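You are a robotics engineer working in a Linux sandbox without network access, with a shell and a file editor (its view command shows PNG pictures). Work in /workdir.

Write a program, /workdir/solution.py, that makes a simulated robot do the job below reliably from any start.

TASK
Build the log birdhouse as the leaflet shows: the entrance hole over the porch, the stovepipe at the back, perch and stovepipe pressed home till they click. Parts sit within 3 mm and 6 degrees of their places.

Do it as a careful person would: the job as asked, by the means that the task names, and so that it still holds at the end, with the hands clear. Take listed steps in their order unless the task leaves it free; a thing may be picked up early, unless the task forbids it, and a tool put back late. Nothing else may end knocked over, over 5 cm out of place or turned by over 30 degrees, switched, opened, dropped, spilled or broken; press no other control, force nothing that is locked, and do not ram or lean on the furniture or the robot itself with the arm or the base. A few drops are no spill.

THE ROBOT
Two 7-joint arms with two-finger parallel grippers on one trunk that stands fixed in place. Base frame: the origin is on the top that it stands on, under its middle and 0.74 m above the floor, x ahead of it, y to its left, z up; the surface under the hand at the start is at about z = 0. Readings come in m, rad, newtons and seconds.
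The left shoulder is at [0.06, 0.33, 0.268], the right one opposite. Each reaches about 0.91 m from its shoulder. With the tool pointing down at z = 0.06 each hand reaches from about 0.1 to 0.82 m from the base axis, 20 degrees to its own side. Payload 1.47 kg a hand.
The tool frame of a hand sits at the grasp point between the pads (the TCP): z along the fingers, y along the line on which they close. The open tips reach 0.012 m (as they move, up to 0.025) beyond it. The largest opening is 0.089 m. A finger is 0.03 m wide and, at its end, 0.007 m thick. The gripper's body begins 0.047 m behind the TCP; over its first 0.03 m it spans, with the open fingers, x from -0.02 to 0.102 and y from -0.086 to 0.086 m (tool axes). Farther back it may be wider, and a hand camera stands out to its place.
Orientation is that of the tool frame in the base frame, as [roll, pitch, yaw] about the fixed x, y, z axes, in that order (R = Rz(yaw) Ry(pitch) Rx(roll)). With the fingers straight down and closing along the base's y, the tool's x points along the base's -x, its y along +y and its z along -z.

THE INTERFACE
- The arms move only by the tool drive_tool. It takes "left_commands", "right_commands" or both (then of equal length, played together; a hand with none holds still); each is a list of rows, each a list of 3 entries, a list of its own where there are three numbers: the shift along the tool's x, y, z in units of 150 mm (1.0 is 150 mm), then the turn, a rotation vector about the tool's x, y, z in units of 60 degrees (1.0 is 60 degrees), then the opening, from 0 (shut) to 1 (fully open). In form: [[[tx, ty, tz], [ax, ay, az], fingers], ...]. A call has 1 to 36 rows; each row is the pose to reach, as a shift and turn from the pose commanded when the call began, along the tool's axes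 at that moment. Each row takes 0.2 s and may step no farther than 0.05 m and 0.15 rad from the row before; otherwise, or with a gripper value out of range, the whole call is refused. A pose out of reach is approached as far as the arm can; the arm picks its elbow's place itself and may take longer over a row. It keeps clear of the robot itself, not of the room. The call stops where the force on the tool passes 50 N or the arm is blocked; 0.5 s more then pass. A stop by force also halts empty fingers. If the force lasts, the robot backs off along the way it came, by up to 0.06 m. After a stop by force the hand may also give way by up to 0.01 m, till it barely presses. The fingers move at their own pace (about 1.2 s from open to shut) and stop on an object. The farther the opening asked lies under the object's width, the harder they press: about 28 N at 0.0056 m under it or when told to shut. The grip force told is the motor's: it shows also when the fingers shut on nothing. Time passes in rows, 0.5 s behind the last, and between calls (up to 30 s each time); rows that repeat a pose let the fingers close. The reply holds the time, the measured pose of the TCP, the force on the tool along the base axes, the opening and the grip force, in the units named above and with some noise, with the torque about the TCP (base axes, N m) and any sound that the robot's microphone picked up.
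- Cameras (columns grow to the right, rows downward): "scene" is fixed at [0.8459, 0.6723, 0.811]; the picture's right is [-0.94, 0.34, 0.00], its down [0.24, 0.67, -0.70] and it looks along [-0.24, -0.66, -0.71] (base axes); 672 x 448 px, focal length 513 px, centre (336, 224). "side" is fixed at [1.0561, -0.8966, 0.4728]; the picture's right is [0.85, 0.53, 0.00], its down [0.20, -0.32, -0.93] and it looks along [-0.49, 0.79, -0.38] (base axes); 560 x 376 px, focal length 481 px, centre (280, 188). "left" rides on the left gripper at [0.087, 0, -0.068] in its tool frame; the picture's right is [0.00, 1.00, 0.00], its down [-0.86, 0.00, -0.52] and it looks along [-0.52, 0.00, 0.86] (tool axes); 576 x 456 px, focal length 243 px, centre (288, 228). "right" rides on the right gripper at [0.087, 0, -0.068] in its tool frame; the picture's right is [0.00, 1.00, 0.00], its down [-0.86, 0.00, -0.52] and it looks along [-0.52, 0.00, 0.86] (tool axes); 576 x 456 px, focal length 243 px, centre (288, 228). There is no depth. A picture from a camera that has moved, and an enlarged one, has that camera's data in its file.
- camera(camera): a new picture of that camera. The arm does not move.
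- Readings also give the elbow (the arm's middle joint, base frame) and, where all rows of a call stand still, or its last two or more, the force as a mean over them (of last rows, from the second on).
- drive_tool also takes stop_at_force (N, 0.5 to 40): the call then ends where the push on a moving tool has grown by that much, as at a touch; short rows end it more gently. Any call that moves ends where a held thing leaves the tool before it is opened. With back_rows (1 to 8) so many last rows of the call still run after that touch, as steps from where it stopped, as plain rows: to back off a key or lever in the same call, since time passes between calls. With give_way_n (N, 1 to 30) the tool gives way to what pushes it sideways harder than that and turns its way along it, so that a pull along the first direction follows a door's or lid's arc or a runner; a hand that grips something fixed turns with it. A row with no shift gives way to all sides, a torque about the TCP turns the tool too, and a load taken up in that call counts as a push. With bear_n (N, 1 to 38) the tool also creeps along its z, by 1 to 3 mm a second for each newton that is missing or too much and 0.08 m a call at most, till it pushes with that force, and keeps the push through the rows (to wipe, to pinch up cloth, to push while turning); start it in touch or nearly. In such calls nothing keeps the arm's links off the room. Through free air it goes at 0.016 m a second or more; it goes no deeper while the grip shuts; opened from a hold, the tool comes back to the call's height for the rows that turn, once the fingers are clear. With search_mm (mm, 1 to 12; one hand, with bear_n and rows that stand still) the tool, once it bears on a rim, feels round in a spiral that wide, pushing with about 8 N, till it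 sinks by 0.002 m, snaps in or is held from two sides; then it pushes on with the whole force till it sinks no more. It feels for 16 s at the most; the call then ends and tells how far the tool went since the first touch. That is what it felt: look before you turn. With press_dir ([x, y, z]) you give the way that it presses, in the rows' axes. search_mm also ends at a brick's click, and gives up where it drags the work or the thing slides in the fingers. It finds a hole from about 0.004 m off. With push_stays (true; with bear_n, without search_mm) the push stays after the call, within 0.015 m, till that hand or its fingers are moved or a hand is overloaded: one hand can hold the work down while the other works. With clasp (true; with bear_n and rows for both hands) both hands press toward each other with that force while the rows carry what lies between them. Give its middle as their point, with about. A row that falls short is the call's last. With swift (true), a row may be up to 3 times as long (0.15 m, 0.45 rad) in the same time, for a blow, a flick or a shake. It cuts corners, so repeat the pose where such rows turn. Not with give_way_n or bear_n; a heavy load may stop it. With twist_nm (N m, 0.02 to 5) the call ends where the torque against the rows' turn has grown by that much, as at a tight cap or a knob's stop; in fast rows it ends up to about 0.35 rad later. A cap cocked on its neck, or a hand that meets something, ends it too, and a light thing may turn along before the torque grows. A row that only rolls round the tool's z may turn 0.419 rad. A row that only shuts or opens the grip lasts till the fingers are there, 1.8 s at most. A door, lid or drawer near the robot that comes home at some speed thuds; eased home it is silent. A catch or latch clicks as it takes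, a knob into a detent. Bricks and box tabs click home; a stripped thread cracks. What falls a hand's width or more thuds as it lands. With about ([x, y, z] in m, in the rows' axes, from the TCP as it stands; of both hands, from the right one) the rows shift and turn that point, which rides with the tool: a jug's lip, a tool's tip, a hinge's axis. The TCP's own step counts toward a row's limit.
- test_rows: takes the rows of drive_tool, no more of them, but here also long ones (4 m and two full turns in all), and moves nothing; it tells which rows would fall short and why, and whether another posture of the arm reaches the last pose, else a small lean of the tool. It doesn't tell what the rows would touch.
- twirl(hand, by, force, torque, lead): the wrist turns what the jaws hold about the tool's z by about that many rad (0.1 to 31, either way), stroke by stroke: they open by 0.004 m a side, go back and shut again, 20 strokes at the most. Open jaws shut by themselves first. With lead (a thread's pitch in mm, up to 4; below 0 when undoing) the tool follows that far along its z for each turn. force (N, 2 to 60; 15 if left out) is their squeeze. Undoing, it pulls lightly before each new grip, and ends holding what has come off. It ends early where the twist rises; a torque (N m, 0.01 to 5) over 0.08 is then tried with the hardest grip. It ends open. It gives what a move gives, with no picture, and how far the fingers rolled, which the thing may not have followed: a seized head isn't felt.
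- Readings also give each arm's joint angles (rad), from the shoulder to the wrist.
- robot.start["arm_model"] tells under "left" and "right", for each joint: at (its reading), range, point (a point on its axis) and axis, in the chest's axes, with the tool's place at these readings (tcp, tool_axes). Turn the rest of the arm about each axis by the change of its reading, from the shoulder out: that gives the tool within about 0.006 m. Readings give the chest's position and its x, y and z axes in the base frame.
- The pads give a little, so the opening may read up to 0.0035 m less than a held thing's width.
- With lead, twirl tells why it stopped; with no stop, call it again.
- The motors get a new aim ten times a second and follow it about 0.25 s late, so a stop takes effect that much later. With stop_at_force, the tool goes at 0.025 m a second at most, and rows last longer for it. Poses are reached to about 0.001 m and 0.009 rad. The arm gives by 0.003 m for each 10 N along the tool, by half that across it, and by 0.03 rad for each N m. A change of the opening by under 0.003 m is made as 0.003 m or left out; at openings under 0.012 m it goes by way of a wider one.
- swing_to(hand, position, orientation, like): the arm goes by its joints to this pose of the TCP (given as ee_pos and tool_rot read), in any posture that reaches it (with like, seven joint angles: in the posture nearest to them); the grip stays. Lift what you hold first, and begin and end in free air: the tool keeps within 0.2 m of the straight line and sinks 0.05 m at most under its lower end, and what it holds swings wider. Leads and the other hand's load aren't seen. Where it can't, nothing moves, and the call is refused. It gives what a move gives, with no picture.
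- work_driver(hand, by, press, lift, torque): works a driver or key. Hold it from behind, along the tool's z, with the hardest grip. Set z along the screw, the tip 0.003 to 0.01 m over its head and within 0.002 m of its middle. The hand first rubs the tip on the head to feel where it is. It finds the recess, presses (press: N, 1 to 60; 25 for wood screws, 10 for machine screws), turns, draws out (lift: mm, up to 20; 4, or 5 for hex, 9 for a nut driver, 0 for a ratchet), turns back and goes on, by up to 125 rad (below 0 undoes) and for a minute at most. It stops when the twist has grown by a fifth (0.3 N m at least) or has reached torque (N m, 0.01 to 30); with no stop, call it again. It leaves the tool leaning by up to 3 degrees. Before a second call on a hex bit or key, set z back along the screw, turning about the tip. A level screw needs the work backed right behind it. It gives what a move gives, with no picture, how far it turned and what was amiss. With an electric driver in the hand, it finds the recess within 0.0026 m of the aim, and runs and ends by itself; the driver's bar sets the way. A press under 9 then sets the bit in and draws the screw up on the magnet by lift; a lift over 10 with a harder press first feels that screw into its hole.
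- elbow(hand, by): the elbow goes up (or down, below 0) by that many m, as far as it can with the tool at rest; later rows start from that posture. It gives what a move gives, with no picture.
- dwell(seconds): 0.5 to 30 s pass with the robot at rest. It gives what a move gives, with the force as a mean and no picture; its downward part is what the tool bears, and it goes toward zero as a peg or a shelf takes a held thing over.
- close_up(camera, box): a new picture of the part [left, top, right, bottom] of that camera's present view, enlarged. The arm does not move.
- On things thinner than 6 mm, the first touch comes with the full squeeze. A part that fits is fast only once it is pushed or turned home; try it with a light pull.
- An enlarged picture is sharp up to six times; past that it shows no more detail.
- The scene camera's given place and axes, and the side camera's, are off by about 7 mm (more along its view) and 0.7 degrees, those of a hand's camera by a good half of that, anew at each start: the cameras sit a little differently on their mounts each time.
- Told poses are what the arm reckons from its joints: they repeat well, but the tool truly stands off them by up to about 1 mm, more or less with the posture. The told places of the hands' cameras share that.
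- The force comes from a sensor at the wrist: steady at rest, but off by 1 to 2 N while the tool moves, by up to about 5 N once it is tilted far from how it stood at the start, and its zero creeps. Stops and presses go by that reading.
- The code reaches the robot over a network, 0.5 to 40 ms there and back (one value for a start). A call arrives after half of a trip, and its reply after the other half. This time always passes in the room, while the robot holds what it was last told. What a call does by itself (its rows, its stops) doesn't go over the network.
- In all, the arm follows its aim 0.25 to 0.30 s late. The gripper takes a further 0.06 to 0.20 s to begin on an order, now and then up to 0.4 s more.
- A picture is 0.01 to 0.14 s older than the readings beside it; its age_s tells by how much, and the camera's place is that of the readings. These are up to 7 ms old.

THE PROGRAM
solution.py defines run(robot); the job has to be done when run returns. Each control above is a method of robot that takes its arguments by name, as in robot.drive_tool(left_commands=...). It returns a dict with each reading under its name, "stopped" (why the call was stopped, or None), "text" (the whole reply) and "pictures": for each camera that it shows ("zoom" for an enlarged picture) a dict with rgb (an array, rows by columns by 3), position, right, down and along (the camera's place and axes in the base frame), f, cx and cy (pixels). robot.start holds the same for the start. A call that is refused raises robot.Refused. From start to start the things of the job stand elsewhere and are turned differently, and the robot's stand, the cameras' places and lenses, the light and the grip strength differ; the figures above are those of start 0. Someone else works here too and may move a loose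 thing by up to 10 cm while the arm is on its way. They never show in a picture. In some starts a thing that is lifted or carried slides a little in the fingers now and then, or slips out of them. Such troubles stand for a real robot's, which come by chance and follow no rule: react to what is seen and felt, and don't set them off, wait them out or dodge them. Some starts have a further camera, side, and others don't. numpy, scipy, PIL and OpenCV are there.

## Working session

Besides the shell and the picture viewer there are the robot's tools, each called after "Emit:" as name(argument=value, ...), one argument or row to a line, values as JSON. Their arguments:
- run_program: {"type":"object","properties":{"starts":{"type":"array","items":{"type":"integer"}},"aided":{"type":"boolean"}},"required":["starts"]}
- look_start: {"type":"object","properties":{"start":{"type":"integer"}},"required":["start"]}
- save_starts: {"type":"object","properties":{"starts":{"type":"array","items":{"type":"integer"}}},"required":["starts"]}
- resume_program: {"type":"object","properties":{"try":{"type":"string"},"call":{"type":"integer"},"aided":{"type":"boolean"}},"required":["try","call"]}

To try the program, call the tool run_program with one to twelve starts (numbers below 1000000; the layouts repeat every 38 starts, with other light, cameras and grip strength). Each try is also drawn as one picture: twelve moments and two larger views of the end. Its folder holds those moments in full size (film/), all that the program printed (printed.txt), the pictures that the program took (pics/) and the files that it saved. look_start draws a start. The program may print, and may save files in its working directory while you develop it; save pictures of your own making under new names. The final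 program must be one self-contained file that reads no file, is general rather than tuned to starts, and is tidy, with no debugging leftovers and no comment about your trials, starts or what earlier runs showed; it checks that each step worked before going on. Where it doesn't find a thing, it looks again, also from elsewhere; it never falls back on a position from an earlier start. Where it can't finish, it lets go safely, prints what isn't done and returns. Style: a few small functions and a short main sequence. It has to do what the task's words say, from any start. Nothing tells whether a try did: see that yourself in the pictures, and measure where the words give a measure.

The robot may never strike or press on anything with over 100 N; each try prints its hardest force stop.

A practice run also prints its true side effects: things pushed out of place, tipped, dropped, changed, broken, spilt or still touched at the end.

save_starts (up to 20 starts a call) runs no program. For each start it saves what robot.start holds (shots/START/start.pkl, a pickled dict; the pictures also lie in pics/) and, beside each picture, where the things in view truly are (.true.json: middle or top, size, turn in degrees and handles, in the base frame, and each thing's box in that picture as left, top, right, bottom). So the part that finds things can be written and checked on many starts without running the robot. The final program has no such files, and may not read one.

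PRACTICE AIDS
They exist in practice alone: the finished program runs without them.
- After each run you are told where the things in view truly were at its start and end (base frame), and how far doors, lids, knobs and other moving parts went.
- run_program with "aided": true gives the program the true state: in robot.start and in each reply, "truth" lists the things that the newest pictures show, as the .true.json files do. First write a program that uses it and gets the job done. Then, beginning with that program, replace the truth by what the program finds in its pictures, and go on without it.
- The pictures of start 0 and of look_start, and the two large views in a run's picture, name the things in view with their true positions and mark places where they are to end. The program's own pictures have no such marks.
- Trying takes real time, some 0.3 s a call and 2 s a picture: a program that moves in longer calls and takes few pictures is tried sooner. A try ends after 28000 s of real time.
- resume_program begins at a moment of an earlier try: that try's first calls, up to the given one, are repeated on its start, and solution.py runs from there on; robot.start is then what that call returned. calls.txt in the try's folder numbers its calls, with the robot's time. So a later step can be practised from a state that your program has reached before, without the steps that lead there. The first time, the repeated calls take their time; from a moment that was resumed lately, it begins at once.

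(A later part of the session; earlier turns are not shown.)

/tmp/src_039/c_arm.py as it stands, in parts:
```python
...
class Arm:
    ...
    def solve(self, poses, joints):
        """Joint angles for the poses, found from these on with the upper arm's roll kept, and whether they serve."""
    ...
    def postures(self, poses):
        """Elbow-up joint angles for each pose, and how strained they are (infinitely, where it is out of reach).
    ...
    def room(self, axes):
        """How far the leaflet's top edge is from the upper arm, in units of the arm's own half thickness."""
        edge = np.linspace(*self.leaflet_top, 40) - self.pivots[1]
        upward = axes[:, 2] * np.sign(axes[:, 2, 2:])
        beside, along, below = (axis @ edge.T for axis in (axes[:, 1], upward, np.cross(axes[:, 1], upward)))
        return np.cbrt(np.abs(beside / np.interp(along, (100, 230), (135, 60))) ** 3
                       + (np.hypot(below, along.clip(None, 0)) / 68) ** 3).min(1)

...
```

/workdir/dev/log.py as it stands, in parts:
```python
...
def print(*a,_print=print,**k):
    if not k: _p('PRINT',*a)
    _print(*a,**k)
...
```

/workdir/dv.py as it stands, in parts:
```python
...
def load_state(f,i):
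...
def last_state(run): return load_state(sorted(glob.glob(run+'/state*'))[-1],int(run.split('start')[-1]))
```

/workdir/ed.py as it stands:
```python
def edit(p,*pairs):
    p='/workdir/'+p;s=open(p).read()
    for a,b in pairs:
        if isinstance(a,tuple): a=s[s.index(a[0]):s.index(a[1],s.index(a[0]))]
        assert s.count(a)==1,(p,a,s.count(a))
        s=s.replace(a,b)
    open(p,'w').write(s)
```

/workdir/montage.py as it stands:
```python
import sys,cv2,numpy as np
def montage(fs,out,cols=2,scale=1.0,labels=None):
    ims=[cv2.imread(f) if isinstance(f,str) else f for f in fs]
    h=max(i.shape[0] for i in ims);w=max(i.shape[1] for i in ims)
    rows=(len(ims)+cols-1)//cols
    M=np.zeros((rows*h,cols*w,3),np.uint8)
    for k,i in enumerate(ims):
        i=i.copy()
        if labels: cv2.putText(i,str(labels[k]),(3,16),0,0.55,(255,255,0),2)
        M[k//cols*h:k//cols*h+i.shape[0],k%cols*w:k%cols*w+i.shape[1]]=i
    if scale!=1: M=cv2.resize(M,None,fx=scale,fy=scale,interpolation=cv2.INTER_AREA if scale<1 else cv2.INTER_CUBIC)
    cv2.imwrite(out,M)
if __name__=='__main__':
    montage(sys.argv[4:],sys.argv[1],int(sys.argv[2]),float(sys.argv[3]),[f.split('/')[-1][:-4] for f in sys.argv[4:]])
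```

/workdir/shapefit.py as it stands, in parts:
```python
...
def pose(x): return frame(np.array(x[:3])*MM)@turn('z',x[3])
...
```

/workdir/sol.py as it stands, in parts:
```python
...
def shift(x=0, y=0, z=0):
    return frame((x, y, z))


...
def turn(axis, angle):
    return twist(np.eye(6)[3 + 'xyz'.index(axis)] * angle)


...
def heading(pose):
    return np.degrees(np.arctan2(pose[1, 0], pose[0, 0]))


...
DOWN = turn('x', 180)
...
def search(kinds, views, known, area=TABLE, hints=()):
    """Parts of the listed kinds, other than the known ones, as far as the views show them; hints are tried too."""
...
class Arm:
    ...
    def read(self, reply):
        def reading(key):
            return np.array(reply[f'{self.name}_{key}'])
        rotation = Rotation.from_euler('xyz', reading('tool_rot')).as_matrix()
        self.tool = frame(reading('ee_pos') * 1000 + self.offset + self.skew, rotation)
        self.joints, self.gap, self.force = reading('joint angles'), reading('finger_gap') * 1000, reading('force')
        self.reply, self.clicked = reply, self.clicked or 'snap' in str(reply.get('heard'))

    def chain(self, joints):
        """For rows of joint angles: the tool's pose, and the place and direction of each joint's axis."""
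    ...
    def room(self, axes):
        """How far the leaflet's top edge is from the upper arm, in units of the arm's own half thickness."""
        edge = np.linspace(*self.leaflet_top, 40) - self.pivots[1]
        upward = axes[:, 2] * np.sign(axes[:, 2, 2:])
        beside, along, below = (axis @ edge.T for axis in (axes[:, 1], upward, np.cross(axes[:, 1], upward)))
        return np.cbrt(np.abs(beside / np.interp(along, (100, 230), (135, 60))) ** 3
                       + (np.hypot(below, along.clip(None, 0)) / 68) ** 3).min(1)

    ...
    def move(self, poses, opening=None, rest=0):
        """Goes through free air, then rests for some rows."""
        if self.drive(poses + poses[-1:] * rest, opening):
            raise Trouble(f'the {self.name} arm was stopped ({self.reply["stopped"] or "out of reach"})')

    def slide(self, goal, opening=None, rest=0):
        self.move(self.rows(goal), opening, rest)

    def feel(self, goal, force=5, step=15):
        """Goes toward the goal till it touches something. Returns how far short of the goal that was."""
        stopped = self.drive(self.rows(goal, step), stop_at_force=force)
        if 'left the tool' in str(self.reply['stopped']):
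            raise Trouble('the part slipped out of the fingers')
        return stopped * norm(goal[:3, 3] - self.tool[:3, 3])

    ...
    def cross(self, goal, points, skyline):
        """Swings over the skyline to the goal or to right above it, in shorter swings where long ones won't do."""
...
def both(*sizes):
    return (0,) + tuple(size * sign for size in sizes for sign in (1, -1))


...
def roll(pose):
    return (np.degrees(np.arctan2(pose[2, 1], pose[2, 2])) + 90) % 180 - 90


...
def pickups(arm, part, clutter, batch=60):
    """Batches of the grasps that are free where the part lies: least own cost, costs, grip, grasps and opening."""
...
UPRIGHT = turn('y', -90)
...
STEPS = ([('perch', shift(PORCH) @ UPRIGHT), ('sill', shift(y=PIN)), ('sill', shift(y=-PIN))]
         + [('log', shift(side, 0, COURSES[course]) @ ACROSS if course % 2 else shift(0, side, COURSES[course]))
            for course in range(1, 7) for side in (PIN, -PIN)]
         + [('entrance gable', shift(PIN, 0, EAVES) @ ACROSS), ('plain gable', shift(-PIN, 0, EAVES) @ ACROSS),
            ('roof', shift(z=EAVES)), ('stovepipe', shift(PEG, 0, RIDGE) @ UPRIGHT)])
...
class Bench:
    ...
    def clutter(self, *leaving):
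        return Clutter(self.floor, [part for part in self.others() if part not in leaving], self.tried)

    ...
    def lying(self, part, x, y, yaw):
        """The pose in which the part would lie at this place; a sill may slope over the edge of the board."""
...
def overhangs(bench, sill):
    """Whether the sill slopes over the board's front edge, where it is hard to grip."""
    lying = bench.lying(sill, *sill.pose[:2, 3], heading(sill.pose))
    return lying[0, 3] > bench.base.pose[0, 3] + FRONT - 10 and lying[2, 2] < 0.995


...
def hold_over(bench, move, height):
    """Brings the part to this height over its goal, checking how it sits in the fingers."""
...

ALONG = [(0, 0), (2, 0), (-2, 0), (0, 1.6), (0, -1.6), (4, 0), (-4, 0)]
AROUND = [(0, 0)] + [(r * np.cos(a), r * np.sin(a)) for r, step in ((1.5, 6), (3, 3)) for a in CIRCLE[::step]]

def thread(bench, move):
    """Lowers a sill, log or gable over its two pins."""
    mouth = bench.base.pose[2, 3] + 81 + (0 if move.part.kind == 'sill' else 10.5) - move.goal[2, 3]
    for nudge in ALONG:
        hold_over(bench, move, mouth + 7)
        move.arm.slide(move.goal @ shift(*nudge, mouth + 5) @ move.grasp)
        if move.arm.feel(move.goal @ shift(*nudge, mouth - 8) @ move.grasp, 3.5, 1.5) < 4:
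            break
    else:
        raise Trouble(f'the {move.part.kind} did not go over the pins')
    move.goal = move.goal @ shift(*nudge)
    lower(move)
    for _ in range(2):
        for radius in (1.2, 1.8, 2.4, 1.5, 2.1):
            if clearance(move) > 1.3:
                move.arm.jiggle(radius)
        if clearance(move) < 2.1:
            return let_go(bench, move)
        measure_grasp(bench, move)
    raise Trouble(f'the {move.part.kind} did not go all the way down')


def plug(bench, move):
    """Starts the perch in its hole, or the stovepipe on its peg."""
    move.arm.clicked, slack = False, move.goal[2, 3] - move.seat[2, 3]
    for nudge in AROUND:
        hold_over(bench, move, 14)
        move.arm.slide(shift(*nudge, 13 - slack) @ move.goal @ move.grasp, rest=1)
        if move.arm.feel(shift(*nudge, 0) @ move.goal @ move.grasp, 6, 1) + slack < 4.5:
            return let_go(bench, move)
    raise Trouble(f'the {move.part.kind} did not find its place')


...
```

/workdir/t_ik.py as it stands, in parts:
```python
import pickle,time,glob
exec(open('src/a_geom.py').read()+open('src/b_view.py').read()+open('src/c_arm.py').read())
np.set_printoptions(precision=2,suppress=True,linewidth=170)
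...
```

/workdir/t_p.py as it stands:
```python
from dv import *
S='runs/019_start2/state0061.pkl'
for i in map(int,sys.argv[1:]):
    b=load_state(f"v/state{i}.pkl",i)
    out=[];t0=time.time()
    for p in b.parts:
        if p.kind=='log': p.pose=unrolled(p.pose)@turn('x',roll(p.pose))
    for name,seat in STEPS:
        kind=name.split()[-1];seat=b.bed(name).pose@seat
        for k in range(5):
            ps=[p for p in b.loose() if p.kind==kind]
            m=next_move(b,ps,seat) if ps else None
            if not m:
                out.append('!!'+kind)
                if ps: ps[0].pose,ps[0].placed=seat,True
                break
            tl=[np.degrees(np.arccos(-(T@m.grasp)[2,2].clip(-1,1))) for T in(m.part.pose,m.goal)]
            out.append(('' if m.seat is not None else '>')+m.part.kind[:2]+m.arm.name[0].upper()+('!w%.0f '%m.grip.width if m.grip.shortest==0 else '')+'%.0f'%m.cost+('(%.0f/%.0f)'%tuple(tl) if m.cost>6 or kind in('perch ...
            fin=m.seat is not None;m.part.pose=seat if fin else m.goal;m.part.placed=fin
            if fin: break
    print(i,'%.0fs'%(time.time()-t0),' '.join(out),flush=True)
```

View /workdir/v/b5.png

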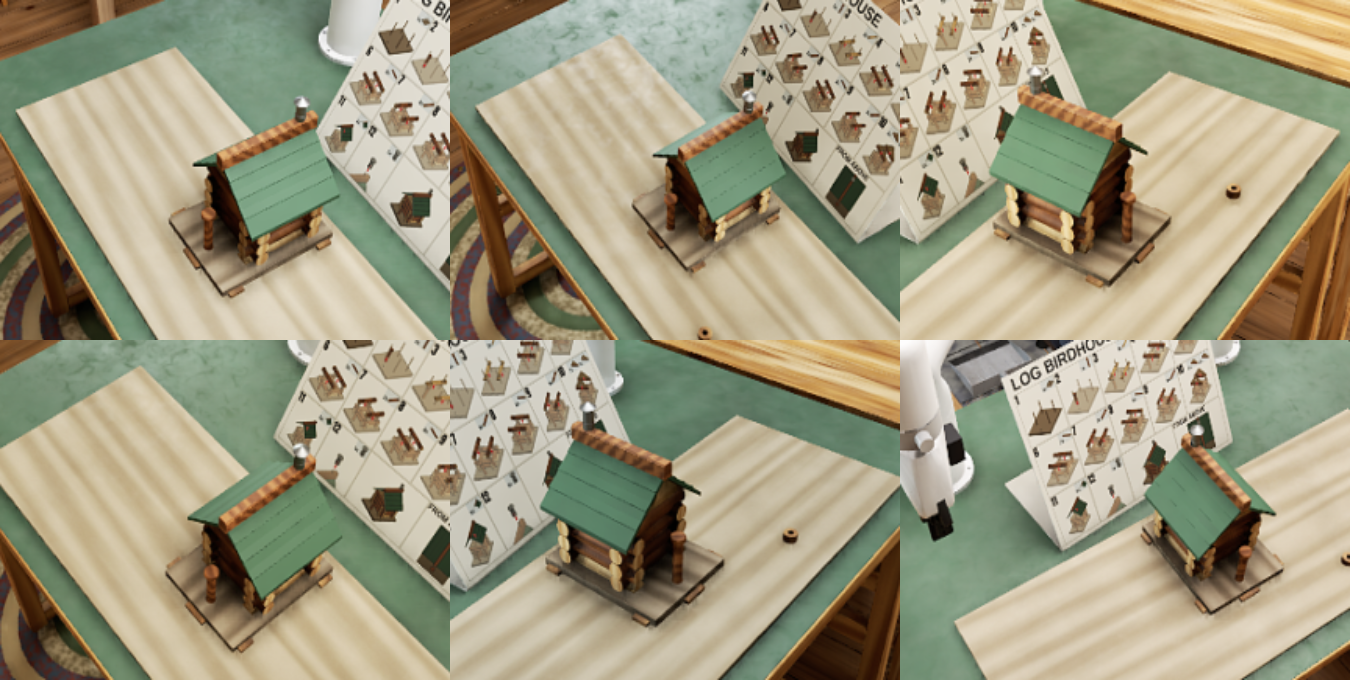

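```bash
cd /workdir; grep -n "" runs/042_start14/log.txt | sed -n 30,52p | cut -c1-190; python3 - <<'E'
from dv import *
for s in (38,10,13,14,17,19):
    b=last_state(f'runs/042_start{s}');a=b.arms[1]
    q=np.array([[0.463, 0.944, -0.134, 1.211, 0.372, 0.948, 1.751]])
    print(s,b.fixed[1].pose[:3,3],'%.1f'%heading(b.fixed[1].pose),a.leaflet_top.ravel(),a.room(a.chain(q)[2]),a.pivots[1])
E
ls runs/042_start14/film; grep -h "room\|leant on" runs/03[3-9]*/log.txt runs/04*/log.txt | cut -c1-150 | tail -30
```

```text
30: 120  205s  inhand None gap 22.0 sup 0.91 slip [ 0.  -0.  -0.  -0.1 -0.   0. ] vs goal [ 0.3  0.6 87.8 -0.1  0.2  0.3]
31: 123  210s  feel (3.5, 1.5) short 0.0 [0.4 0.6 0.5] F [ 0.2 -0.1 -0.2]
32: 124  213s  feel (8,) short 0.0 [-0.2  0.   0.7] F [ 0.  -0.1 -0.2]
33: 125  216s  feel (4, 1) short 2.6 [0.2 0.2 2.6] F [ 0.2 -0.3  0.3]
34: 128  218s  seat [-0.1  0.  -0.4 -0.   0.2 -0.1] sup 0.93
35: 128  218s STEP sill
36: 128  218s FETCH sill right w22 cost 5.9 at [683.9 -50.4   9. ] to [464.1 -98.1  20. ] tilt 12/12 G [ 6.4 -0.  27.4] open 32 real 410
37: 132  223s  refine sill True sup 0.91 [ 0.1 -1.7 -0.   0.   0.  -0.2] z 9.0 roll -0
38: 134  225s  refine sill True sup 0.91 [-0.6 -0.1 -0.   0.  -0.  -0. ] z 9.0 roll -0
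39: 135  227s  feel (6,) short 0.0 [-0.   0.7  0.1] F [-0.1 -0.2 -0.2]
40: 136  229s    !! the right upper arm leant on something, up to 5 N [0.463, 0.944, -0.134, 1.211, 0.372, 0.948, 1.751]
41: 136  229s  feel (4, 1) short 3.2 [0.6 0.6 3.1] F [ 0.  -0.2  0.5]
42: 137  231s    !! the right upper arm leant on something, up to 8 N [0.463, 0.941, -0.134, 1.218, 0.372, 0.944, 1.749]
43: 138  232s    !! the right upper arm leant on something, up to 7 N [0.461, 0.913, -0.134, 1.234, 0.374, 0.948, 1.745]
44: 139  232s  inhand None gap 22.0 sup 0.90 slip [-0.2 -0.  -1.7 -0.1 -0.6 -0.1] vs goal [-221.3  -45.8   -0.9   -0.8   -0.5  -90.4]
45: 139  232s  fetched None gap 22.0 q3 -0.13
46: 143  237s   bed [0.5 0.1] 111 0.90
47: 143  237s  inhand None gap 22.0 sup 0.85 slip [-0.  -0.   0.1 -0.2  0.1 -0. ] vs goal [-0.8  0.1 91.5 -0.3  0.1 -0.1]
48: 145  239s   bed [ 0.4 -0.2] 116 0.86
49: 145  239s  inhand None gap 22.0 sup 0.86 slip [-0.   0.   0.   0.2  0.  -0. ] vs goal [-0.  -0.5 87.  -0.1  0.1 -0.1]
50: 148  243s  feel (3.5, 1.5) short 0.0 [-0.6 -0.3  0.3] F [ 0.3  0.  -0.4]
51: 149  247s  feel (8,) short 0.0 [-0.6 -0.7  0.4] F [ 0.2  0.1 -0.4]
52: 150  249s  feel (4, 1) short 2.5 [-0.2  0.   2.5] F [0.1 0.  0.3]
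38 [284.64  50.56   0.02] -1.1 [ 141.14 -156.64  262.28  149.42  263.27  262.27] [1.5] [  60.2 -330.   267.9]
10 [300.17 -59.72   0.01] -3.9 [ 146.81 -259.66  262.33  175.27  159.37  262.13] [1.01] [  60.1 -329.8  268. ]
13 [305.92   3.44   0.01] 0.4 [ 167.92 -207.49  262.26  165.07  212.5   262.23] [1.4] [  59.8 -330.1  267.9]
14 [275.73 -12.15   0.01] 0.1 [ 136.62 -222.44  262.18  135.96  197.56  262.29] [1.1] [  60.1 -330.2  268.1]
17 [310.56 -24.58   0.02] 5.5 [ 192.06 -247.07  262.25  151.51  170.97  262.26] [1.41] [  60.1 -330.   268.1]
19 [320.93 -13.97   0.02] 5.4 [ 202.05 -236.17  262.32  162.22  181.94  262.2 ] [1.52] [  60.2 -330.   268. ]
00_0s.png
01_27s.png
02_72s.png
03_99s.png
04_154s.png
05_196s.png
06_272s.png
07_337s.png
08_419s.png
09_521s.png
10_713s.png
11_830s.png
 134  221s    !! the left upper arm leant on something, up to 12 N [0.387, 0.965, -0.143, 1.194, 0.642, 0.949, -1.484]
 134  221s    room 0.99 [0.387, 0.965, -0.143, 1.194, 0.642, 0.949, -1.484]
 135  223s    !! the left upper arm leant on something, up to 16 N [0.389, 0.977, -0.14, 1.187, 0.642, 0.942, -1.482]
 135  223s    room 0.97 [0.389, 0.977, -0.14, 1.187, 0.642, 0.942, -1.482]
 136  224s    !! the left upper arm leant on something, up to 16 N [0.391, 0.97, -0.14, 1.197, 0.646, 0.934, -1.478]
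 136  224s    room 0.98 [0.391, 0.97, -0.14, 1.197, 0.646, 0.934, -1.478]
 137  226s    !! the left upper arm leant on something, up to 19 N [0.414, 0.951, -0.182, 1.204, 0.674, 0.96, -1.484]
 137  226s    room 1.01 [0.414, 0.951, -0.182, 1.204, 0.674, 0.96, -1.484]
 136  229s    !! the right upper arm leant on something, up to 5 N [0.463, 0.944, -0.134, 1.211, 0.372, 0.948, 1.751]
 137  231s    !! the right upper arm leant on something, up to 8 N [0.463, 0.941, -0.134, 1.218, 0.372, 0.944, 1.749]
 138  232s    !! the right upper arm leant on something, up to 7 N [0.461, 0.913, -0.134, 1.234, 0.374, 0.948, 1.745]
```

View /workdir/runs/042_start14/film.png

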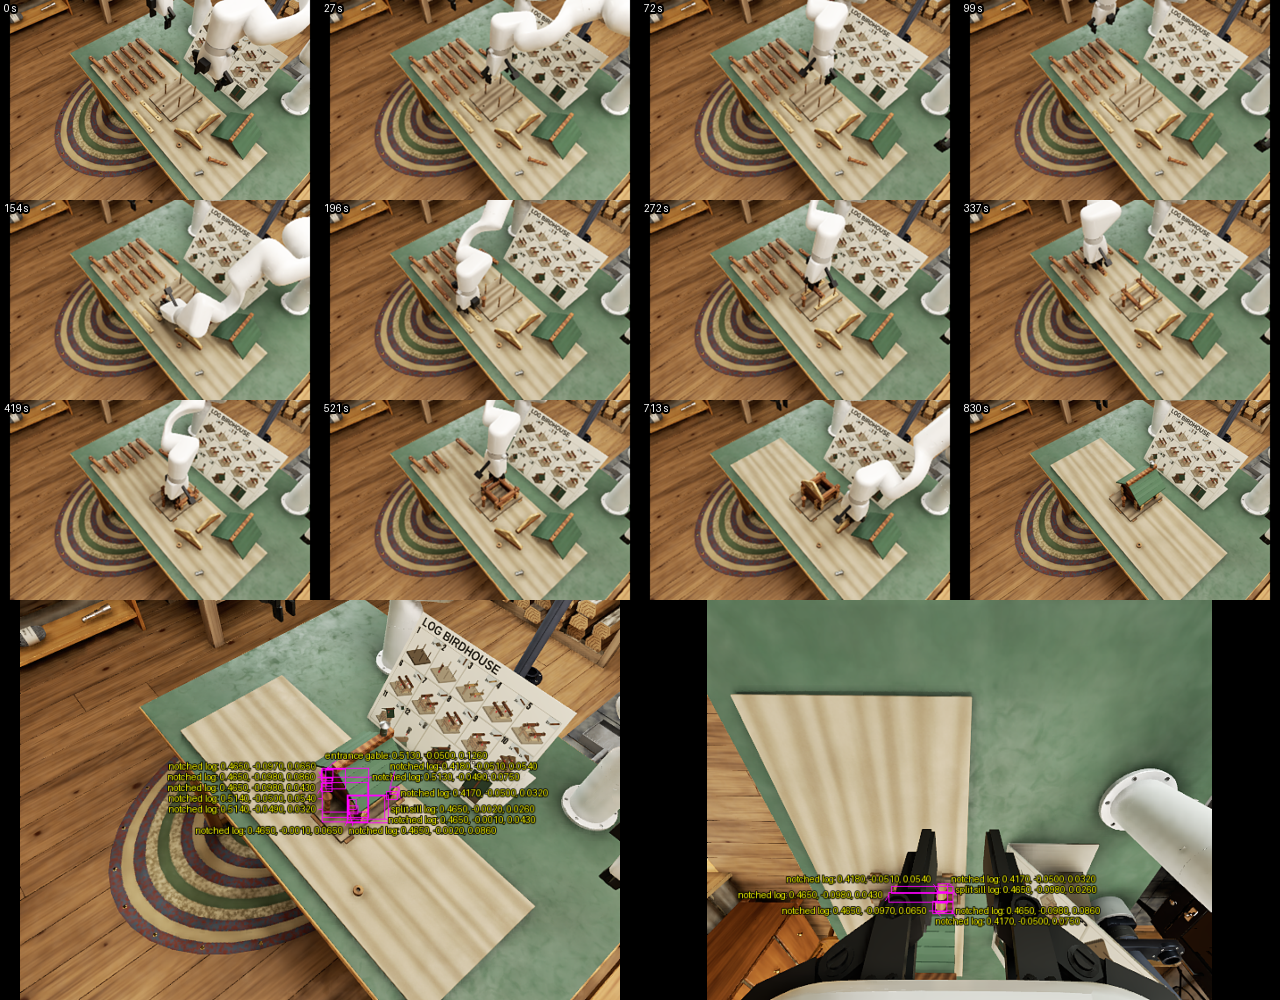

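```bash
cd /workdir; cat > t_h.py <<'E'
from dv import *
import re,os
rows=[]
for R in sorted(glob.glob('runs/*_start*')):
    if not os.path.exists(R+'/log.txt'): continue
    L=open(R+'/log.txt').read().split('\n')
    if not any('leant on' in l or ' room ' in l for l in L): continue
    try: b=last_state(R)
    except Exception as e:
        try: b=load_state('v/state%d.pkl'%(int(R.split('start')[1])%38),int(R.split('start')[1]))
        except Exception: print('skip',R);continue
    hit={l.split()[0] for l in L if 'leant on' in l};side='?'
    for l in L:
        if 'FETCH' in l or 'DETOUR' in l: side='left' if ' left ' in l else 'right'
        m=re.search(r'\[([-\d\., ]+)\]',l)
        if m and ('leant on' in l or (' room ' in l and l.split()[0] not in hit)):
            if 'leant on' in l: side='left' if 'left' in l else 'right'
            a=b.arms[side=='right'];q=np.array([eval(m[0])]);axes=a.chain(q)[2]
            edge=np.linspace(*a.leaflet_top,400)-a.pivots[1];up=axes[:,2]*np.sign(axes[:,2,2:])
            be,al,bl=(x@edge.T for x in(axes[:,1],up,np.cross(axes[:,1],up)))
            r=np.cbrt(np.abs(be/np.interp(al,(100,230),(135,60)))**3+(np.hypot(bl,al.clip(None,0))/68)**3)[0];k=r.argmin()
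            n=re.search(r'up to (\d+)',l)
            rows.append((R[5:],side,l.split('!!')[1].split('leant')[0][5:] if n else '',int(n[1]) if n else 0,round(r[k],2),round(abs(be[0,k])),round(al[0,k]),round(abs(bl[0,k])),k,q[0,:3].tolist()))
seen=set()
for r in rows:
    key=(r[0][4:],r[1],r[3]>0,r[5]//3,r[6]//3,r[7]//3)
    if key not in seen: print(*r);seen.add(key)
E
python3 t_h.py | head -70
```

```text
Traceback (most recent call last):
  File "/workdir/t_h.py", line 18, in <module>
    a=b.arms[side=='right'];q=np.array([eval(m[0])]);axes=a.chain(q)[2]
                                                          ~~~~~~~^^^
  File "<string>", line 575, in chain
ValueError: operands could not be broadcast together with shapes (1,2) (7,) 
```

```bash
cd /workdir; grep -h "leant on" runs/0[0-2]*/log.txt runs/03[0-2]*/log.txt | cut -c1-160 | awk 'NR%12==1' | head; sed -i 's/        if m and (/        if m and m[0].count(",")==6 and (/' t_h.py; python3 t_h.py | head -70
```

```text
  64  142s    !! the left upper arm leant on something, up to 11 N 
019_start15 right right upper arm  6 1.01 110 114 50 0 [0.244, 1.203, 0.026]
019_start15 right right upper arm  5 0.99 110 116 46 0 [0.241, 1.239, 0.033]
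019_start15 right right upper arm  5 0.94 116 116 27 0 [0.195, 1.388, 0.091]
019_start2 right right upper arm  7 0.96 104 -15 49 0 [-1.335, 0.18, 1.682]
022_start3 left  0 1.08 81 39 69 399 [0.227, 0.588, -0.728]
022_start3 left  0 1.08 82 39 68 399 [0.225, 0.59, -0.726]
022_start4 right  0 0.99 90 58 60 0 [0.311, 0.841, -0.497]
022_start4 right  0 0.98 90 58 59 0 [0.304, 0.852, -0.494]
022_start4 right  0 1.0 89 58 61 0 [0.316, 0.829, -0.508]
022_start4 right  0 1.06 87 55 66 0 [0.339, 0.764, -0.539]
024_start15 right right upper arm  44 1.06 74 135 66 0 [0.476, 1.152, 0.003]
034_start0 left left upper arm  12 0.99 28 87 67 399 [0.387, 0.965, -0.143]
034_start0 left left upper arm  19 1.01 25 87 69 399 [0.414, 0.951, -0.182]
042_start14 right right upper arm  5 1.1 62 91 73 0 [0.463, 0.944, -0.134]
042_start14 right right upper arm  7 1.14 62 89 76 0 [0.461, 0.913, -0.134]
```

```bash
cd /workdir; for p in 042:10 042:13 042:14 042:17 042:19 038:5 038:6 038:12 040:1; do r=${p%:*}; s=${p#*:}; cp $(ls runs/${r}_start$s/state*.pkl | head -1) v/state$s.pkl; done
cat > /tmp/e.py <<'E'
import sys;sys.path.insert(0,'/workdir')
from ed import edit
edit('src/c_arm.py',("(np.hypot(below, along.clip(None, 0)) / 68) ** 3","(np.hypot(below, along.clip(None, 0)) / np.interp(along, (50, 85), (68, 76))) ** 3"))
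edit('t_p.py',("    for name,seat in STEPS:","""        if p.kind=='sill' and overhangs(b,p): p.pose=b.lying(p,696,p.pose[1,3],90)
    for name,seat in STEPS:"""),("'%.0f'%m.cost+","'%.0f'%m.cost+(lambda r:'[r%.2f]'%r if r<1.1 else '')(m.arm.room(m.arm.chain(m.arm.postures(np.array([m.part.pose,m.goal])@m.grasp)[0])[2]).min())+"))
E
python3 /tmp/e.py; python3 build.py; (python3 t_p.py 0 1 2 3 4 5 6 7 8 9 > /tmp/p1.txt 2>&1 &) ; timeout 570 python3 t_p.py 10 12 13 14 15 16 17 18 19 11 > /tmp/p2.txt 2>&1; cat /tmp/p1.txt /tmp/p2.txt | sed 's/ lo[LR][0-3]\b//g'
```

```text
0 168s peR3(22/65) siR6 siR7(0/0) gaL0 gaL0 roL0 >stR!w36 14(21/21) stL8(29/55)
1 23s peL3(22/65) siL4 siL7(0/0) loR5 gaL0 gaL0 roL0 stL9(29/55)
2 54s peL4(12/75) >siL5 siL1 >siL8(12/12) siL1 loR7(22/36) gaL0 gaL0 roL0 stL10(29/55)
3 58s peL7(24/65) >siL6(0/0) siL1 siR7(25/25) loR7(17/32) gaL0 gaL0 roL0 stL8(29/55)
4 46s peL2(32/55) >siL7(0/0) siL1 >siL5 siL1 >loR37[r0.97](36/36) gaL0 gaL0 roL0 stL8(29/55)
5 204s >peL9(12/12) peL5(32/55) siR7(25/25) siR7(25/25) gaL0 gaL1 roL0 >stL12(7/7) stL8(29/55)
10 47s peL2(32/55) >siL5 siL1 >siL8(12/12) siL1 >loR11[r1.10](26/26) gaL0 gaL0 roL0 stL8(29/55)
12 172s peL4(32/55) siR8(0/0) siR10(25/25) loR7(17/37) gaL0 gaL0 roL0 >stL11(17/18) stL8(29/55)
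13 31s peR2(32/55) siR2 >siR5 siR1 gaL0 gaL0 roL0 stL8(29/55)
14 30s peL2(32/55) siR5 siL10(25/25) gaL0 gaL0 roL0 stL8(29/55)
15 30s peL7(34/55) siR6 >siR6 siR2 gaL0 gaL0 roL0 stL8(29/55)
16 32s peL2(32/55) siL6 siL7(0/0) loR5 gaL0 gaL0 roL0 stL8(29/55)
17 22s peL2(42/45) siR2 siR7(0/0) gaL0 gaL0 roL1 stL8(29/55)
18 68s peL2(32/55) siR1 siR7(0/0) >loR13(15/19) loR5 gaL0 gaL0 roL0 stL8(29/55)
19 23s peL1(32/55) siR2 siL4 gaL0 gaL0 roL0 stL6(38/45)
```

```bash
cd /workdir; sleep 200; pgrep -fa t_p.py; cat /tmp/p1.txt | tail -n +7 | sed 's/ lo[LR][0-3]\b//g'; tail -1 /tmp/p2.txt | cut -c1-60; grep -h "DETOUR log" runs/0[23]*_start4/log.txt | cut -c1-170; python3 - <<'E'
from dv import *
b=load_state('v/state4.pkl',4);print([(p.pose[:3,3],roll(p.pose),heading(p.pose)) for p in b.parts if p.pose[0,3]>730], b.arms[1].leaflet_top)
E
```

```text
6 21s peL3(22/65) siR6 siL7(0/0) loR4 gaL0 gaL0 roL0 stL8(29/55)
7 168s peL9(34/55) siL1 >siR5 siL1 gaL0 gaL0 roL0 >stL11(8/8) stL8(29/55)
8 155s peL7(16/75) >siL6 siL1 siR8(25/25) gaL0 gaL0 roL0 >stL11(7/7) stL8(29/55)
9 33s peL7(24/65) siR7(0/0) >siR9(12/12) siL1 gaL0 gaL0 roL0 stL8(29/55)
19 23s peL1(32/55) siR2 siL4 loR3 loR1 loR1 loR1 loR2 loR1 l
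 536  757s DETOUR log right cost 25.1 at [ 741.1 -489.7   10.6] to [ 560.  -420.    19.8] tilt 26/26 G [49.8  8.6 22.4] open 27 real 1174
[(array([ 741.02, -490.11,   10.68]), np.float64(-0.0003129300240942712), np.float64(88.42765759681932))] [[ 113.65 -217.65  262.22]
 [ 174.49  197.92  262.27]]
```

```bash
cd /workdir; sed -i 's/np.interp(along, (50, 85), (68, 76))/np.interp(along, (60, 85), (68, 76))/' src/c_arm.py; python3 build.py; cat > t_h.py <<'E'
from dv import *
for i,side,q in((14,1,[0.463, 0.944, -0.134, 1.211, 0.372, 0.948, 1.751]),(0,0,[0.387, 0.965, -0.143, 1.194, 0.642, 0.949, -1.484]),(4,1,None),(10,1,None),(10,1,1),(4,1,1),(15,1,1),(4,1,2)):
    b=load_state(f'v/state{i}.pkl',i);a=b.arms[side]
    if q is None:
        p=max((p for p in b.parts if p.kind=='log'),key=lambda p:p.pose[0,3]-p.pose[1,3]);cl=b.clutter(p)
        c,g=min(((c,g) for _,cs,_,gs,_ in pickups(a,p,cl) for c,g in zip(cs,gs)),key=lambda t:t[0]);T=p.pose@g;q=a.postures(T[None])[0][0];print(p.pose[:3,3],c)
    elif q==1: T=shift(686,-50,36)@turn('z',90)@DOWN;q=a.postures(T[None])[0][0]
    elif q==2: T=shift(670,-250,36)@turn('z',90)@DOWN;q=a.postures(T[None])[0][0]
    q=np.array([q]);T=a.chain(q)[0];out=[]
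    for r in np.arange(-1.5,1.3,.25):
        j=q.copy()
        for s in np.linspace(q[0,2],r,8): j[0,2]=s;j,ok=a.solve(T,j)
        out.append('%.2f:%.2f%s'%(r,a.room(a.chain(j)[2])[0],'' if ok[0] else 'x'))
    print(i,q[0],'%.2f'%a.room(a.chain(q)[2])[0]);print('   ',' '.join(out))
E
python3 t_h.py
```

```text
14 [ 0.46  0.94 -0.13  1.21  0.37  0.95  1.75] 1.00
    -1.50:0.20 -1.25:0.47 -1.00:0.69 -0.75:0.86 -0.50:0.97 -0.25:1.00 0.00:0.98 0.25:0.96 0.50:0.93 0.75:0.91 1.00:0.91 1.25:0.92
0 [ 0.39  0.96 -0.14  1.19  0.64  0.95 -1.48] 0.89
    -1.50:0.18 -1.25:0.40 -1.00:0.58 -0.75:0.73 -0.50:0.83 -0.25:0.88 0.00:0.88 0.25:0.85 0.50:0.79 0.75:0.74 1.00:0.71 1.25:0.70
[ 741.02 -490.11   10.68] 29.17542606238676
4 [ 0.38  0.88 -0.57  1.66  0.4   0.36  1.36] 0.99
    -1.50:1.75 -1.25:0.46 -1.00:0.72 -0.75:0.90 -0.50:1.01 -0.25:0.96 0.00:0.92 0.25:0.92 0.50:0.92 0.75:0.93 1.00:0.99 1.25:1.06
[ 693.91 -482.27   19.9 ] 6.7737563747187615
10 [ 0.37  0.78 -0.61  1.79  0.1   0.42 -1.25] 1.12
    -1.50:1.62 -1.25:0.46 -1.00:0.79 -0.75:1.02 -0.50:1.15 -0.25:1.11 0.00:0.98 0.25:0.87 0.50:0.83 0.75:0.82 1.00:0.83 1.25:0.83
10 [ 0.47  0.99 -0.08  1.1   0.08  1.05 -1.19] 0.85
    -1.50:0.21 -1.25:0.39 -1.00:0.54 -0.75:0.68 -0.50:0.79 -0.25:0.84 0.00:0.85 0.25:0.81 0.50:0.75 0.75:0.68 1.00:0.64 1.25:0.62
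4 [ 0.47  0.99 -0.08  1.1   0.08  1.05 -1.19] 0.88
    -1.50:0.21 -1.25:0.41 -1.00:0.60 -0.75:0.74 -0.50:0.83 -0.25:0.86 0.00:0.88 0.25:0.88 0.50:0.86 0.75:0.86 1.00:0.87 1.25:0.88
15 [ 0.47  0.99 -0.08  1.1   0.08  1.05 -1.19] 1.20
    -1.50:0.23 -1.25:0.52 -1.00:0.79 -0.75:1.00 -0.50:1.14 -0.25:1.20 0.00:1.19 0.25:1.14 0.50:1.08 0.75:1.07 1.00:1.07 1.25:1.09
4 [ 0.42  0.76 -0.37  1.57  0.33  0.87 -1.64] 1.13
    -1.50:0.26 -1.25:0.61 -1.00:0.87 -0.75:1.02 -0.50:1.12 -0.25:1.09 0.00:1.00 0.25:0.93 0.50:0.92 0.75:0.92 1.00:0.92 1.25:0.93
```

```bash
cd /workdir; grep -v "bed " runs/042_start17/log.txt | cut -c1-170 | awk '$1<=176' | grep -v "feel (6, 1)\|inhand" | head -20;  grep -v "bed " runs/042_start17/log.txt | cut -c1-170 | awk '$1>=80 && $1<=112'; echo ...; cut -c1-170 runs/042_start17/log.txt | awk '$1>=466 && $1<=500' | grep -v " press"
```

```text
  68   92s FOUND; missing [] [('lo', 687, -209, 18, 0), ('lo', 669, -418, 19, 0), ('lo', 561, -418, 20, 0), ('lo', 615, -248, 19, 0), ('lo', 508, -418, 20, 0), ('lo', 562
  68   92s STEP perch
  68   92s FETCH perch left w14 cost 2.3 at [438.3 158.7  15.7] to [564.6 -48.7  20. ] tilt 42/45 G [45. -0. 20.] open 24 real 304
  74  132s  refine perch True sup 1.00 [ 0.8 -0.   0.  -0.  -0.  -0.2] z 15.8 roll 0
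  76  134s  refine perch True sup 1.00 [-0.4  0.1 -0.  -0.   0.   0. ] z 15.7 roll -0
  77  136s  feel (6,) short 0.0 [-0.   0.1 -0.4] F [ 0.1 -0.1  0. ]
  78  138s  feel (4, 1) short 0.0 [0.1 0.4 0.1] F [ 0.1 -0.1  0. ]
  81  140s  fetched None gap 14.8 q3 -0.27
 174  259s  feel (4, 1) short 4.6 [-0.3 -0.5  4.6] F [-0.3 -0.2  0.7]
 175  260s    !! heard snap
 175  260s  press (10,) None [565.3 -49.8 114.2] [-3.2  1.4  9.7]
 176  261s STEP sill
 176  261s FETCH sill right w22 cost 1.6 at [684.5 -48.7   9. ] to [464.6  -0.7  20. ] tilt 0/0 G [ 0.   0.  26.9] open 32 real 477
  81  140s  inhand None gap 14.8 sup 0.98 slip [-0.2 -0.1 -0.2  0.  -0.   0. ] vs goal [   7.5 -213.4  116.7  107.    35.9  102.4]
  81  140s  fetched None gap 14.8 q3 -0.27
  85  148s  inhand None gap 14.8 sup 0.88 slip [ 0.  -0.  -0.1 -0.  -0.1 -0. ] vs goal [102.9  -0.4   0.6   0.2  -0.   -0. ]
  87  150s  inhand None gap 14.8 sup 0.97 slip [-2.1  0.  -3.2  0.  -4.8 -0. ] vs goal [11.5  0.6 -2.9  0.2 -4.9 -0. ]
  89  151s  inhand None gap 14.8 sup 0.93 slip [-0.  0. -0.  0.  0.  0.] vs goal [14.5 -0.3 -0.6 -0.3 -0.1 -0.1]
  92  156s  feel (6, 1) short 8.3 [ 0.1 -0.4  8.3] F [-0.5  0.3  0.7]
  94  157s  inhand None gap 14.8 sup 1.00 slip [ 0.  -0.  -0.1  0.  -0.   0. ] vs goal [14.4 -0.3  0.3  0.2 -0.1 -0.1]
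  97  162s  feel (6, 1) short 8.4 [-0.1 -0.5  8.3] F [-0.1  0.3  0.4]
  99  164s  inhand None gap 14.8 sup 0.94 slip [ 0. -0. -0.  0. -0.  0.] vs goal [14.1 -0.1 -0.7 -0.1  0.1 -0.2]
 102  169s  feel (6, 1) short 8.8 [-0.3  0.2  8.8] F [-0.6  0.3  0.7]
 104  170s  inhand None gap 14.8 sup 0.98 slip [ 0. -0. -0.  0. -0.  0.] vs goal [13.9 -0.1  0.2  0.4 -0.4  0.1]
 107  174s  feel (6, 1) short 8.4 [0.4 0.1 8.4] F [-0.2  0.1  0.9]
 109  176s  inhand None gap 14.8 sup 0.93 slip [ 0. -0. -0.  0. -0.  0.] vs goal [13.7 -0.2 -0.7 -0.1  0.2  0.4]
 112  181s  feel (6, 1) short 8.4 [0.3 0.7 8.3] F [-0.3  0.5  0.8]
...
 466  656s  refine log True sup 0.98 [ 0.2  0.2  0.  -0.   0.  -0. ] z 19.7 roll -0
 467  658s  feel (6,) short 0.0 [ 0.3  0.2 -0.4] F [-0.8 -0.8  0.3]
 468  659s  feel (4, 1) short 0.0 [-0.8 -0.1  0.3] F [-0.5 -0.8  0. ]
 471  662s  inhand None gap 22.0 sup 0.95 slip [-0.3 -0.2 -0.9  0.  -0.   0.1] vs goal [378.1  30.2 -45.4   0.    0.1 178.5]
 471  662s  fetched None gap 22.0 q3 -0.80
 476  668s   bed [0.1 0.6] 32 0.62
 476  668s  inhand None gap 22.0 sup 0.85 slip [-0.1 -0.1 -0.  -1.1  0.2  0.1] vs goal [-0.6  0.1 51.1 -1.2  0.2  0. ]
 478  670s   bed [0.4 0.4] 30 0.60
 478  670s  inhand None gap 22.0 sup 0.84 slip [ 0.1  0.  -0.1  0.5 -0.1 -0. ] vs goal [-0.2 -0.4 44.   0.7 -0.  -0. ]
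 481  674s  feel (3.5, 1.5) short 0.0 [ 0.1  0.1 -0.3] F [-0.2  0.   0.3]
 482  677s  feel (8,) short 0.0 [1.1 0.4 0.4] F [-0.7 -1.  -0.5]
 483  678s  feel (4, 1) short 7.7 [1.  0.8 7.5] F [-0.9 -0.5  0.3]
 489  692s   bed [0.5 0.7] 51 0.66
 489  692s  inhand None gap 22.0 sup 0.87 slip [-0.  -0.  -0.   0.4 -0.1  0. ] vs goal [-0.7  1.2  4.1  0.7 -0.4  0.1]
 495  706s   bed [0.7 0.7] 51 0.71
 495  706s  inhand None gap 22.0 sup 0.84 slip [-0.   0.  -0.   0.3 -0.1  0.1] vs goal [-0.7  1.3  3.9  1.1 -0.5  0.1]
 495  706s PRINT log: the log did not go all the way down
 499  715s  feel (8,) short 0.0 [ 0.1  0.5 -0.1] F [-0.5 -0.7  0. ]
 500  717s  feel (4, 1) short 4.7 [0.4 0.6 4.6] F [-0.7 -0.9  0.3]
 500  717s LOSE log [ 480.6 -189.4   22. ]
```

```bash
cd /workdir; cut -c1-150 runs/042_start17/log.txt | awk '$1>=85 && $1<=174' | grep "feel\|bed" | cut -c1-70 | paste - - | cut -c1-140; ls runs/042_start17/d00[89]*; python3 - <<'E'
import cv2,numpy as np
ims=[cv2.resize(cv2.imread(f'runs/042_start17/d{n:04d}_hand.jpg')[100:380,150:430],None,fx=1.7,fy=1.7,interpolation=cv2.INTER_CUBIC) for n in (85,87,89)]
cv2.imwrite('v/b5.png',np.hstack(ims))
E
```

```text
  85  148s   bed [0.6 0.3] 218 0.98	  87  150s   bed [0.5 0.5] 224 0.96
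  89  151s   bed [0.3 0.5] 220 0.95	  92  156s  feel (6, 1) short 8.3 [ 0.1 -0.4  8.3] F [-0.5  0.3  0.7]
  94  157s   bed [0.4 0.5] 221 0.97	  97  162s  feel (6, 1) short 8.4 [-0.1 -0.5  8.3] F [-0.1  0.3  0.4]
  99  164s   bed [0.5 0.5] 222 0.96	 102  169s  feel (6, 1) short 8.8 [-0.3  0.2  8.8] F [-0.6  0.3  0.7]
 104  170s   bed [0.3 0.7] 222 0.98	 107  174s  feel (6, 1) short 8.4 [0.4 0.1 8.4] F [-0.2  0.1  0.9]
 109  176s   bed [0.4 0.3] 222 0.97	 112  181s  feel (6, 1) short 8.4 [0.3 0.7 8.3] F [-0.3  0.5  0.8]
 114  182s   bed [0.3 0.5] 224 0.97	 117  187s  feel (6, 1) short 8.2 [0.3 0.1 8.2] F [-0.7  0.1  0.6]
 119  188s   bed [0.5 0.2] 221 0.97	 122  193s  feel (6, 1) short 8.5 [ 0.1 -0.   8.5] F [-0.4  0.   0.6]
 124  194s   bed [0.4 0.3] 222 0.97	 127  199s  feel (6, 1) short 8.6 [-0.1  0.2  8.6] F [-0.8 -0.1  0.6]
 129  200s   bed [0.5 0. ] 222 0.96	 132  205s  feel (6, 1) short 8.5 [ 0.2 -0.2  8.5] F [-0.6  0.   0.8]
 134  206s   bed [0.5 0.5] 221 0.96	 137  211s  feel (6, 1) short 8.5 [-0.3  0.   8.5] F [-0.7  0.   0.5]
 139  212s   bed [0.4 0.5] 222 0.98	 142  217s  feel (6, 1) short 8.6 [0.  0.5 8.6] F [-0.8  0.4  0.5]
 144  218s   bed [0.5 0.5] 222 0.97	 147  223s  feel (6, 1) short 8.4 [-0.1 -0.4  8.4] F [-0.4  0.   0.8]
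 149  224s   bed [0.7 0.3] 221 0.95	 152  228s  feel (6, 1) short 8.2 [ 0.4 -0.3  8.2] F [-0.6  0.1  0.3]
 154  230s   bed [0.5 0.5] 222 0.97	 157  235s  feel (6, 1) short 8.4 [0.4 0.4 8.4] F [-0.4 -0.1  0.6]
 159  236s   bed [0.4 0.3] 222 0.96	 162  241s  feel (6, 1) short 8.3 [0.7 0.1 8.3] F [-0.9  0.1  0.8]
 164  242s   bed [0.5 0.4] 222 0.97	 167  247s  feel (6, 1) short 0.0 [-0.  -0.6  0.6] F [-0.3  0.   0.4]
 174  259s  feel (4, 1) short 4.6 [-0.3 -0.5  4.6] F [-0.3 -0.2  0.7]	
runs/042_start17/d0081_hand.jpg
runs/042_start17/d0085_hand.jpg
runs/042_start17/d0087_hand.jpg
runs/042_start17/d0089_hand.jpg
runs/042_start17/d0094_hand.jpg
runs/042_start17/d0099_hand.jpg
```

View /workdir/v/b5.png

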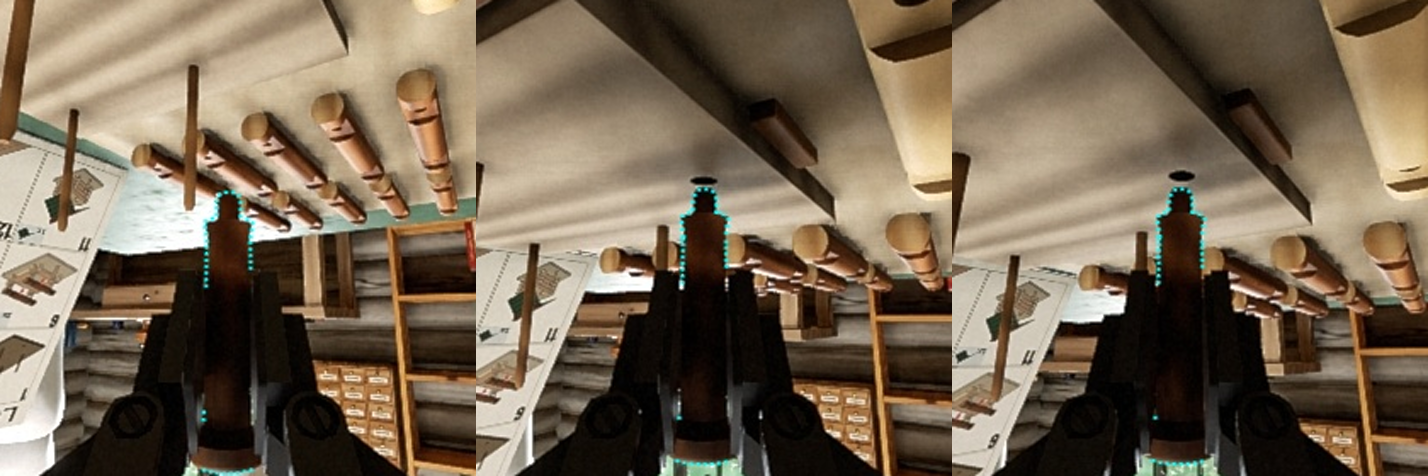

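```bash
cd /workdir; cat > /tmp/e.py <<'E'
import sys;sys.path.insert(0,'/workdir')
from ed import edit
edit('src/f_build.py',
(("ALONG = [","def thread("),'''# Where to feel for a hole or a pin: mostly along the camera's line of sight, in which it measures worst.
PROBES = sorted(itertools.product(both(1.6, 3.2, 4.8), both(1.5)), key=lambda probe: np.abs(probe) @ (1, 2.5))


'''),
("    for nudge in ALONG:\n        hold_over(bench, move, mouth + 7)\n        move.arm.slide(move.goal @ shift(*nudge, mouth + 5) @ move.grasp)\n        if move.arm.feel(move.goal @ shift(*nudge, mouth - 8)",
 "    for probe in PROBES[:9]:\n        hold_over(bench, move, mouth + 7)\n        move.arm.slide(move.goal @ shift(*probe, mouth + 5) @ move.grasp)\n        if move.arm.feel(move.goal @ shift(*probe, mouth - 8)"),
("move.goal = move.goal @ shift(*nudge)","move.goal = move.goal @ shift(*probe)"),
('''    for nudge in AROUND:
        hold_over(bench, move, 14)
        move.arm.slide(shift(*nudge, 13 - slack) @ move.goal @ move.grasp, rest=1)
        if move.arm.feel(shift(*nudge, 0) @ move.goal @ move.grasp, 6, 1) + slack < 4.5:
''','''    sight = turn('z', heading(move.goal @ move.grasp @ UPRIGHT))
    for probe in PROBES:
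        hold_over(bench, move, 14)
        tool = shift(*sight[:2, :2] @ probe) @ move.goal @ move.grasp
        move.arm.slide(shift(z=13 - slack) @ tool, rest=1)
        if move.arm.feel(tool, 6, 1) + slack < 4.5:
'''))
E
python3 /tmp/e.py; python3 build.py; awk 'length>120{print FILENAME":"FNR": "length}' src/*.py; python3 -m pyflakes sol.py 2>&1 | head; python3 - <<'E'
import ast,re
s=open('/workdir/sol.py').read()
t=ast.parse(s)
names=set()
for n in ast.walk(t):
    if isinstance(n,(ast.FunctionDef,ast.ClassDef)): names.add(n.name)
for n in t.body:
    if isinstance(n,ast.Assign):
        for x in ast.walk(n.targets[0]):
            if isinstance(x,ast.Name): names.add(x.id)
print([n for n in names if len(re.findall(r'\b'+n+r'\b',s))<2])
print(sorted(((n.end_lineno-n.lineno+1,n.name) for n in ast.walk(t) if isinstance(n,ast.FunctionDef)),reverse=True)[:15])
E
```

```text
src/b_view.py:163: 121
src/b_zsearch.py:50: 156
src/b_zsearch.py:52: 159
src/b_zsearch.py:60: 134
src/b_zsearch.py:61: 150
src/c_arm.py:152: 123
src/c_arm.py:201: 144
src/e_bench.py:93: 121
src/e_bench.py:181: 121
src/f_build.py:37: 126
src/f_build.py:143: 121
src/f_build.py:201: 122
python3.13: No module named pyflakes
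['run']
[(30, 'outline'), (27, 'settle'), (26, 'spots'), (24, 'postures'), (23, 'search'), (21, 'refine'), (20, 'thread'), (20, 'get_to_know'), (19, 'pass_on'), (19, 'measure_grasp'), (19, 'advance'), (18, 'next_move'), (18, 'fetch'), (18, 'check_seat'), (17, 'route')]
```

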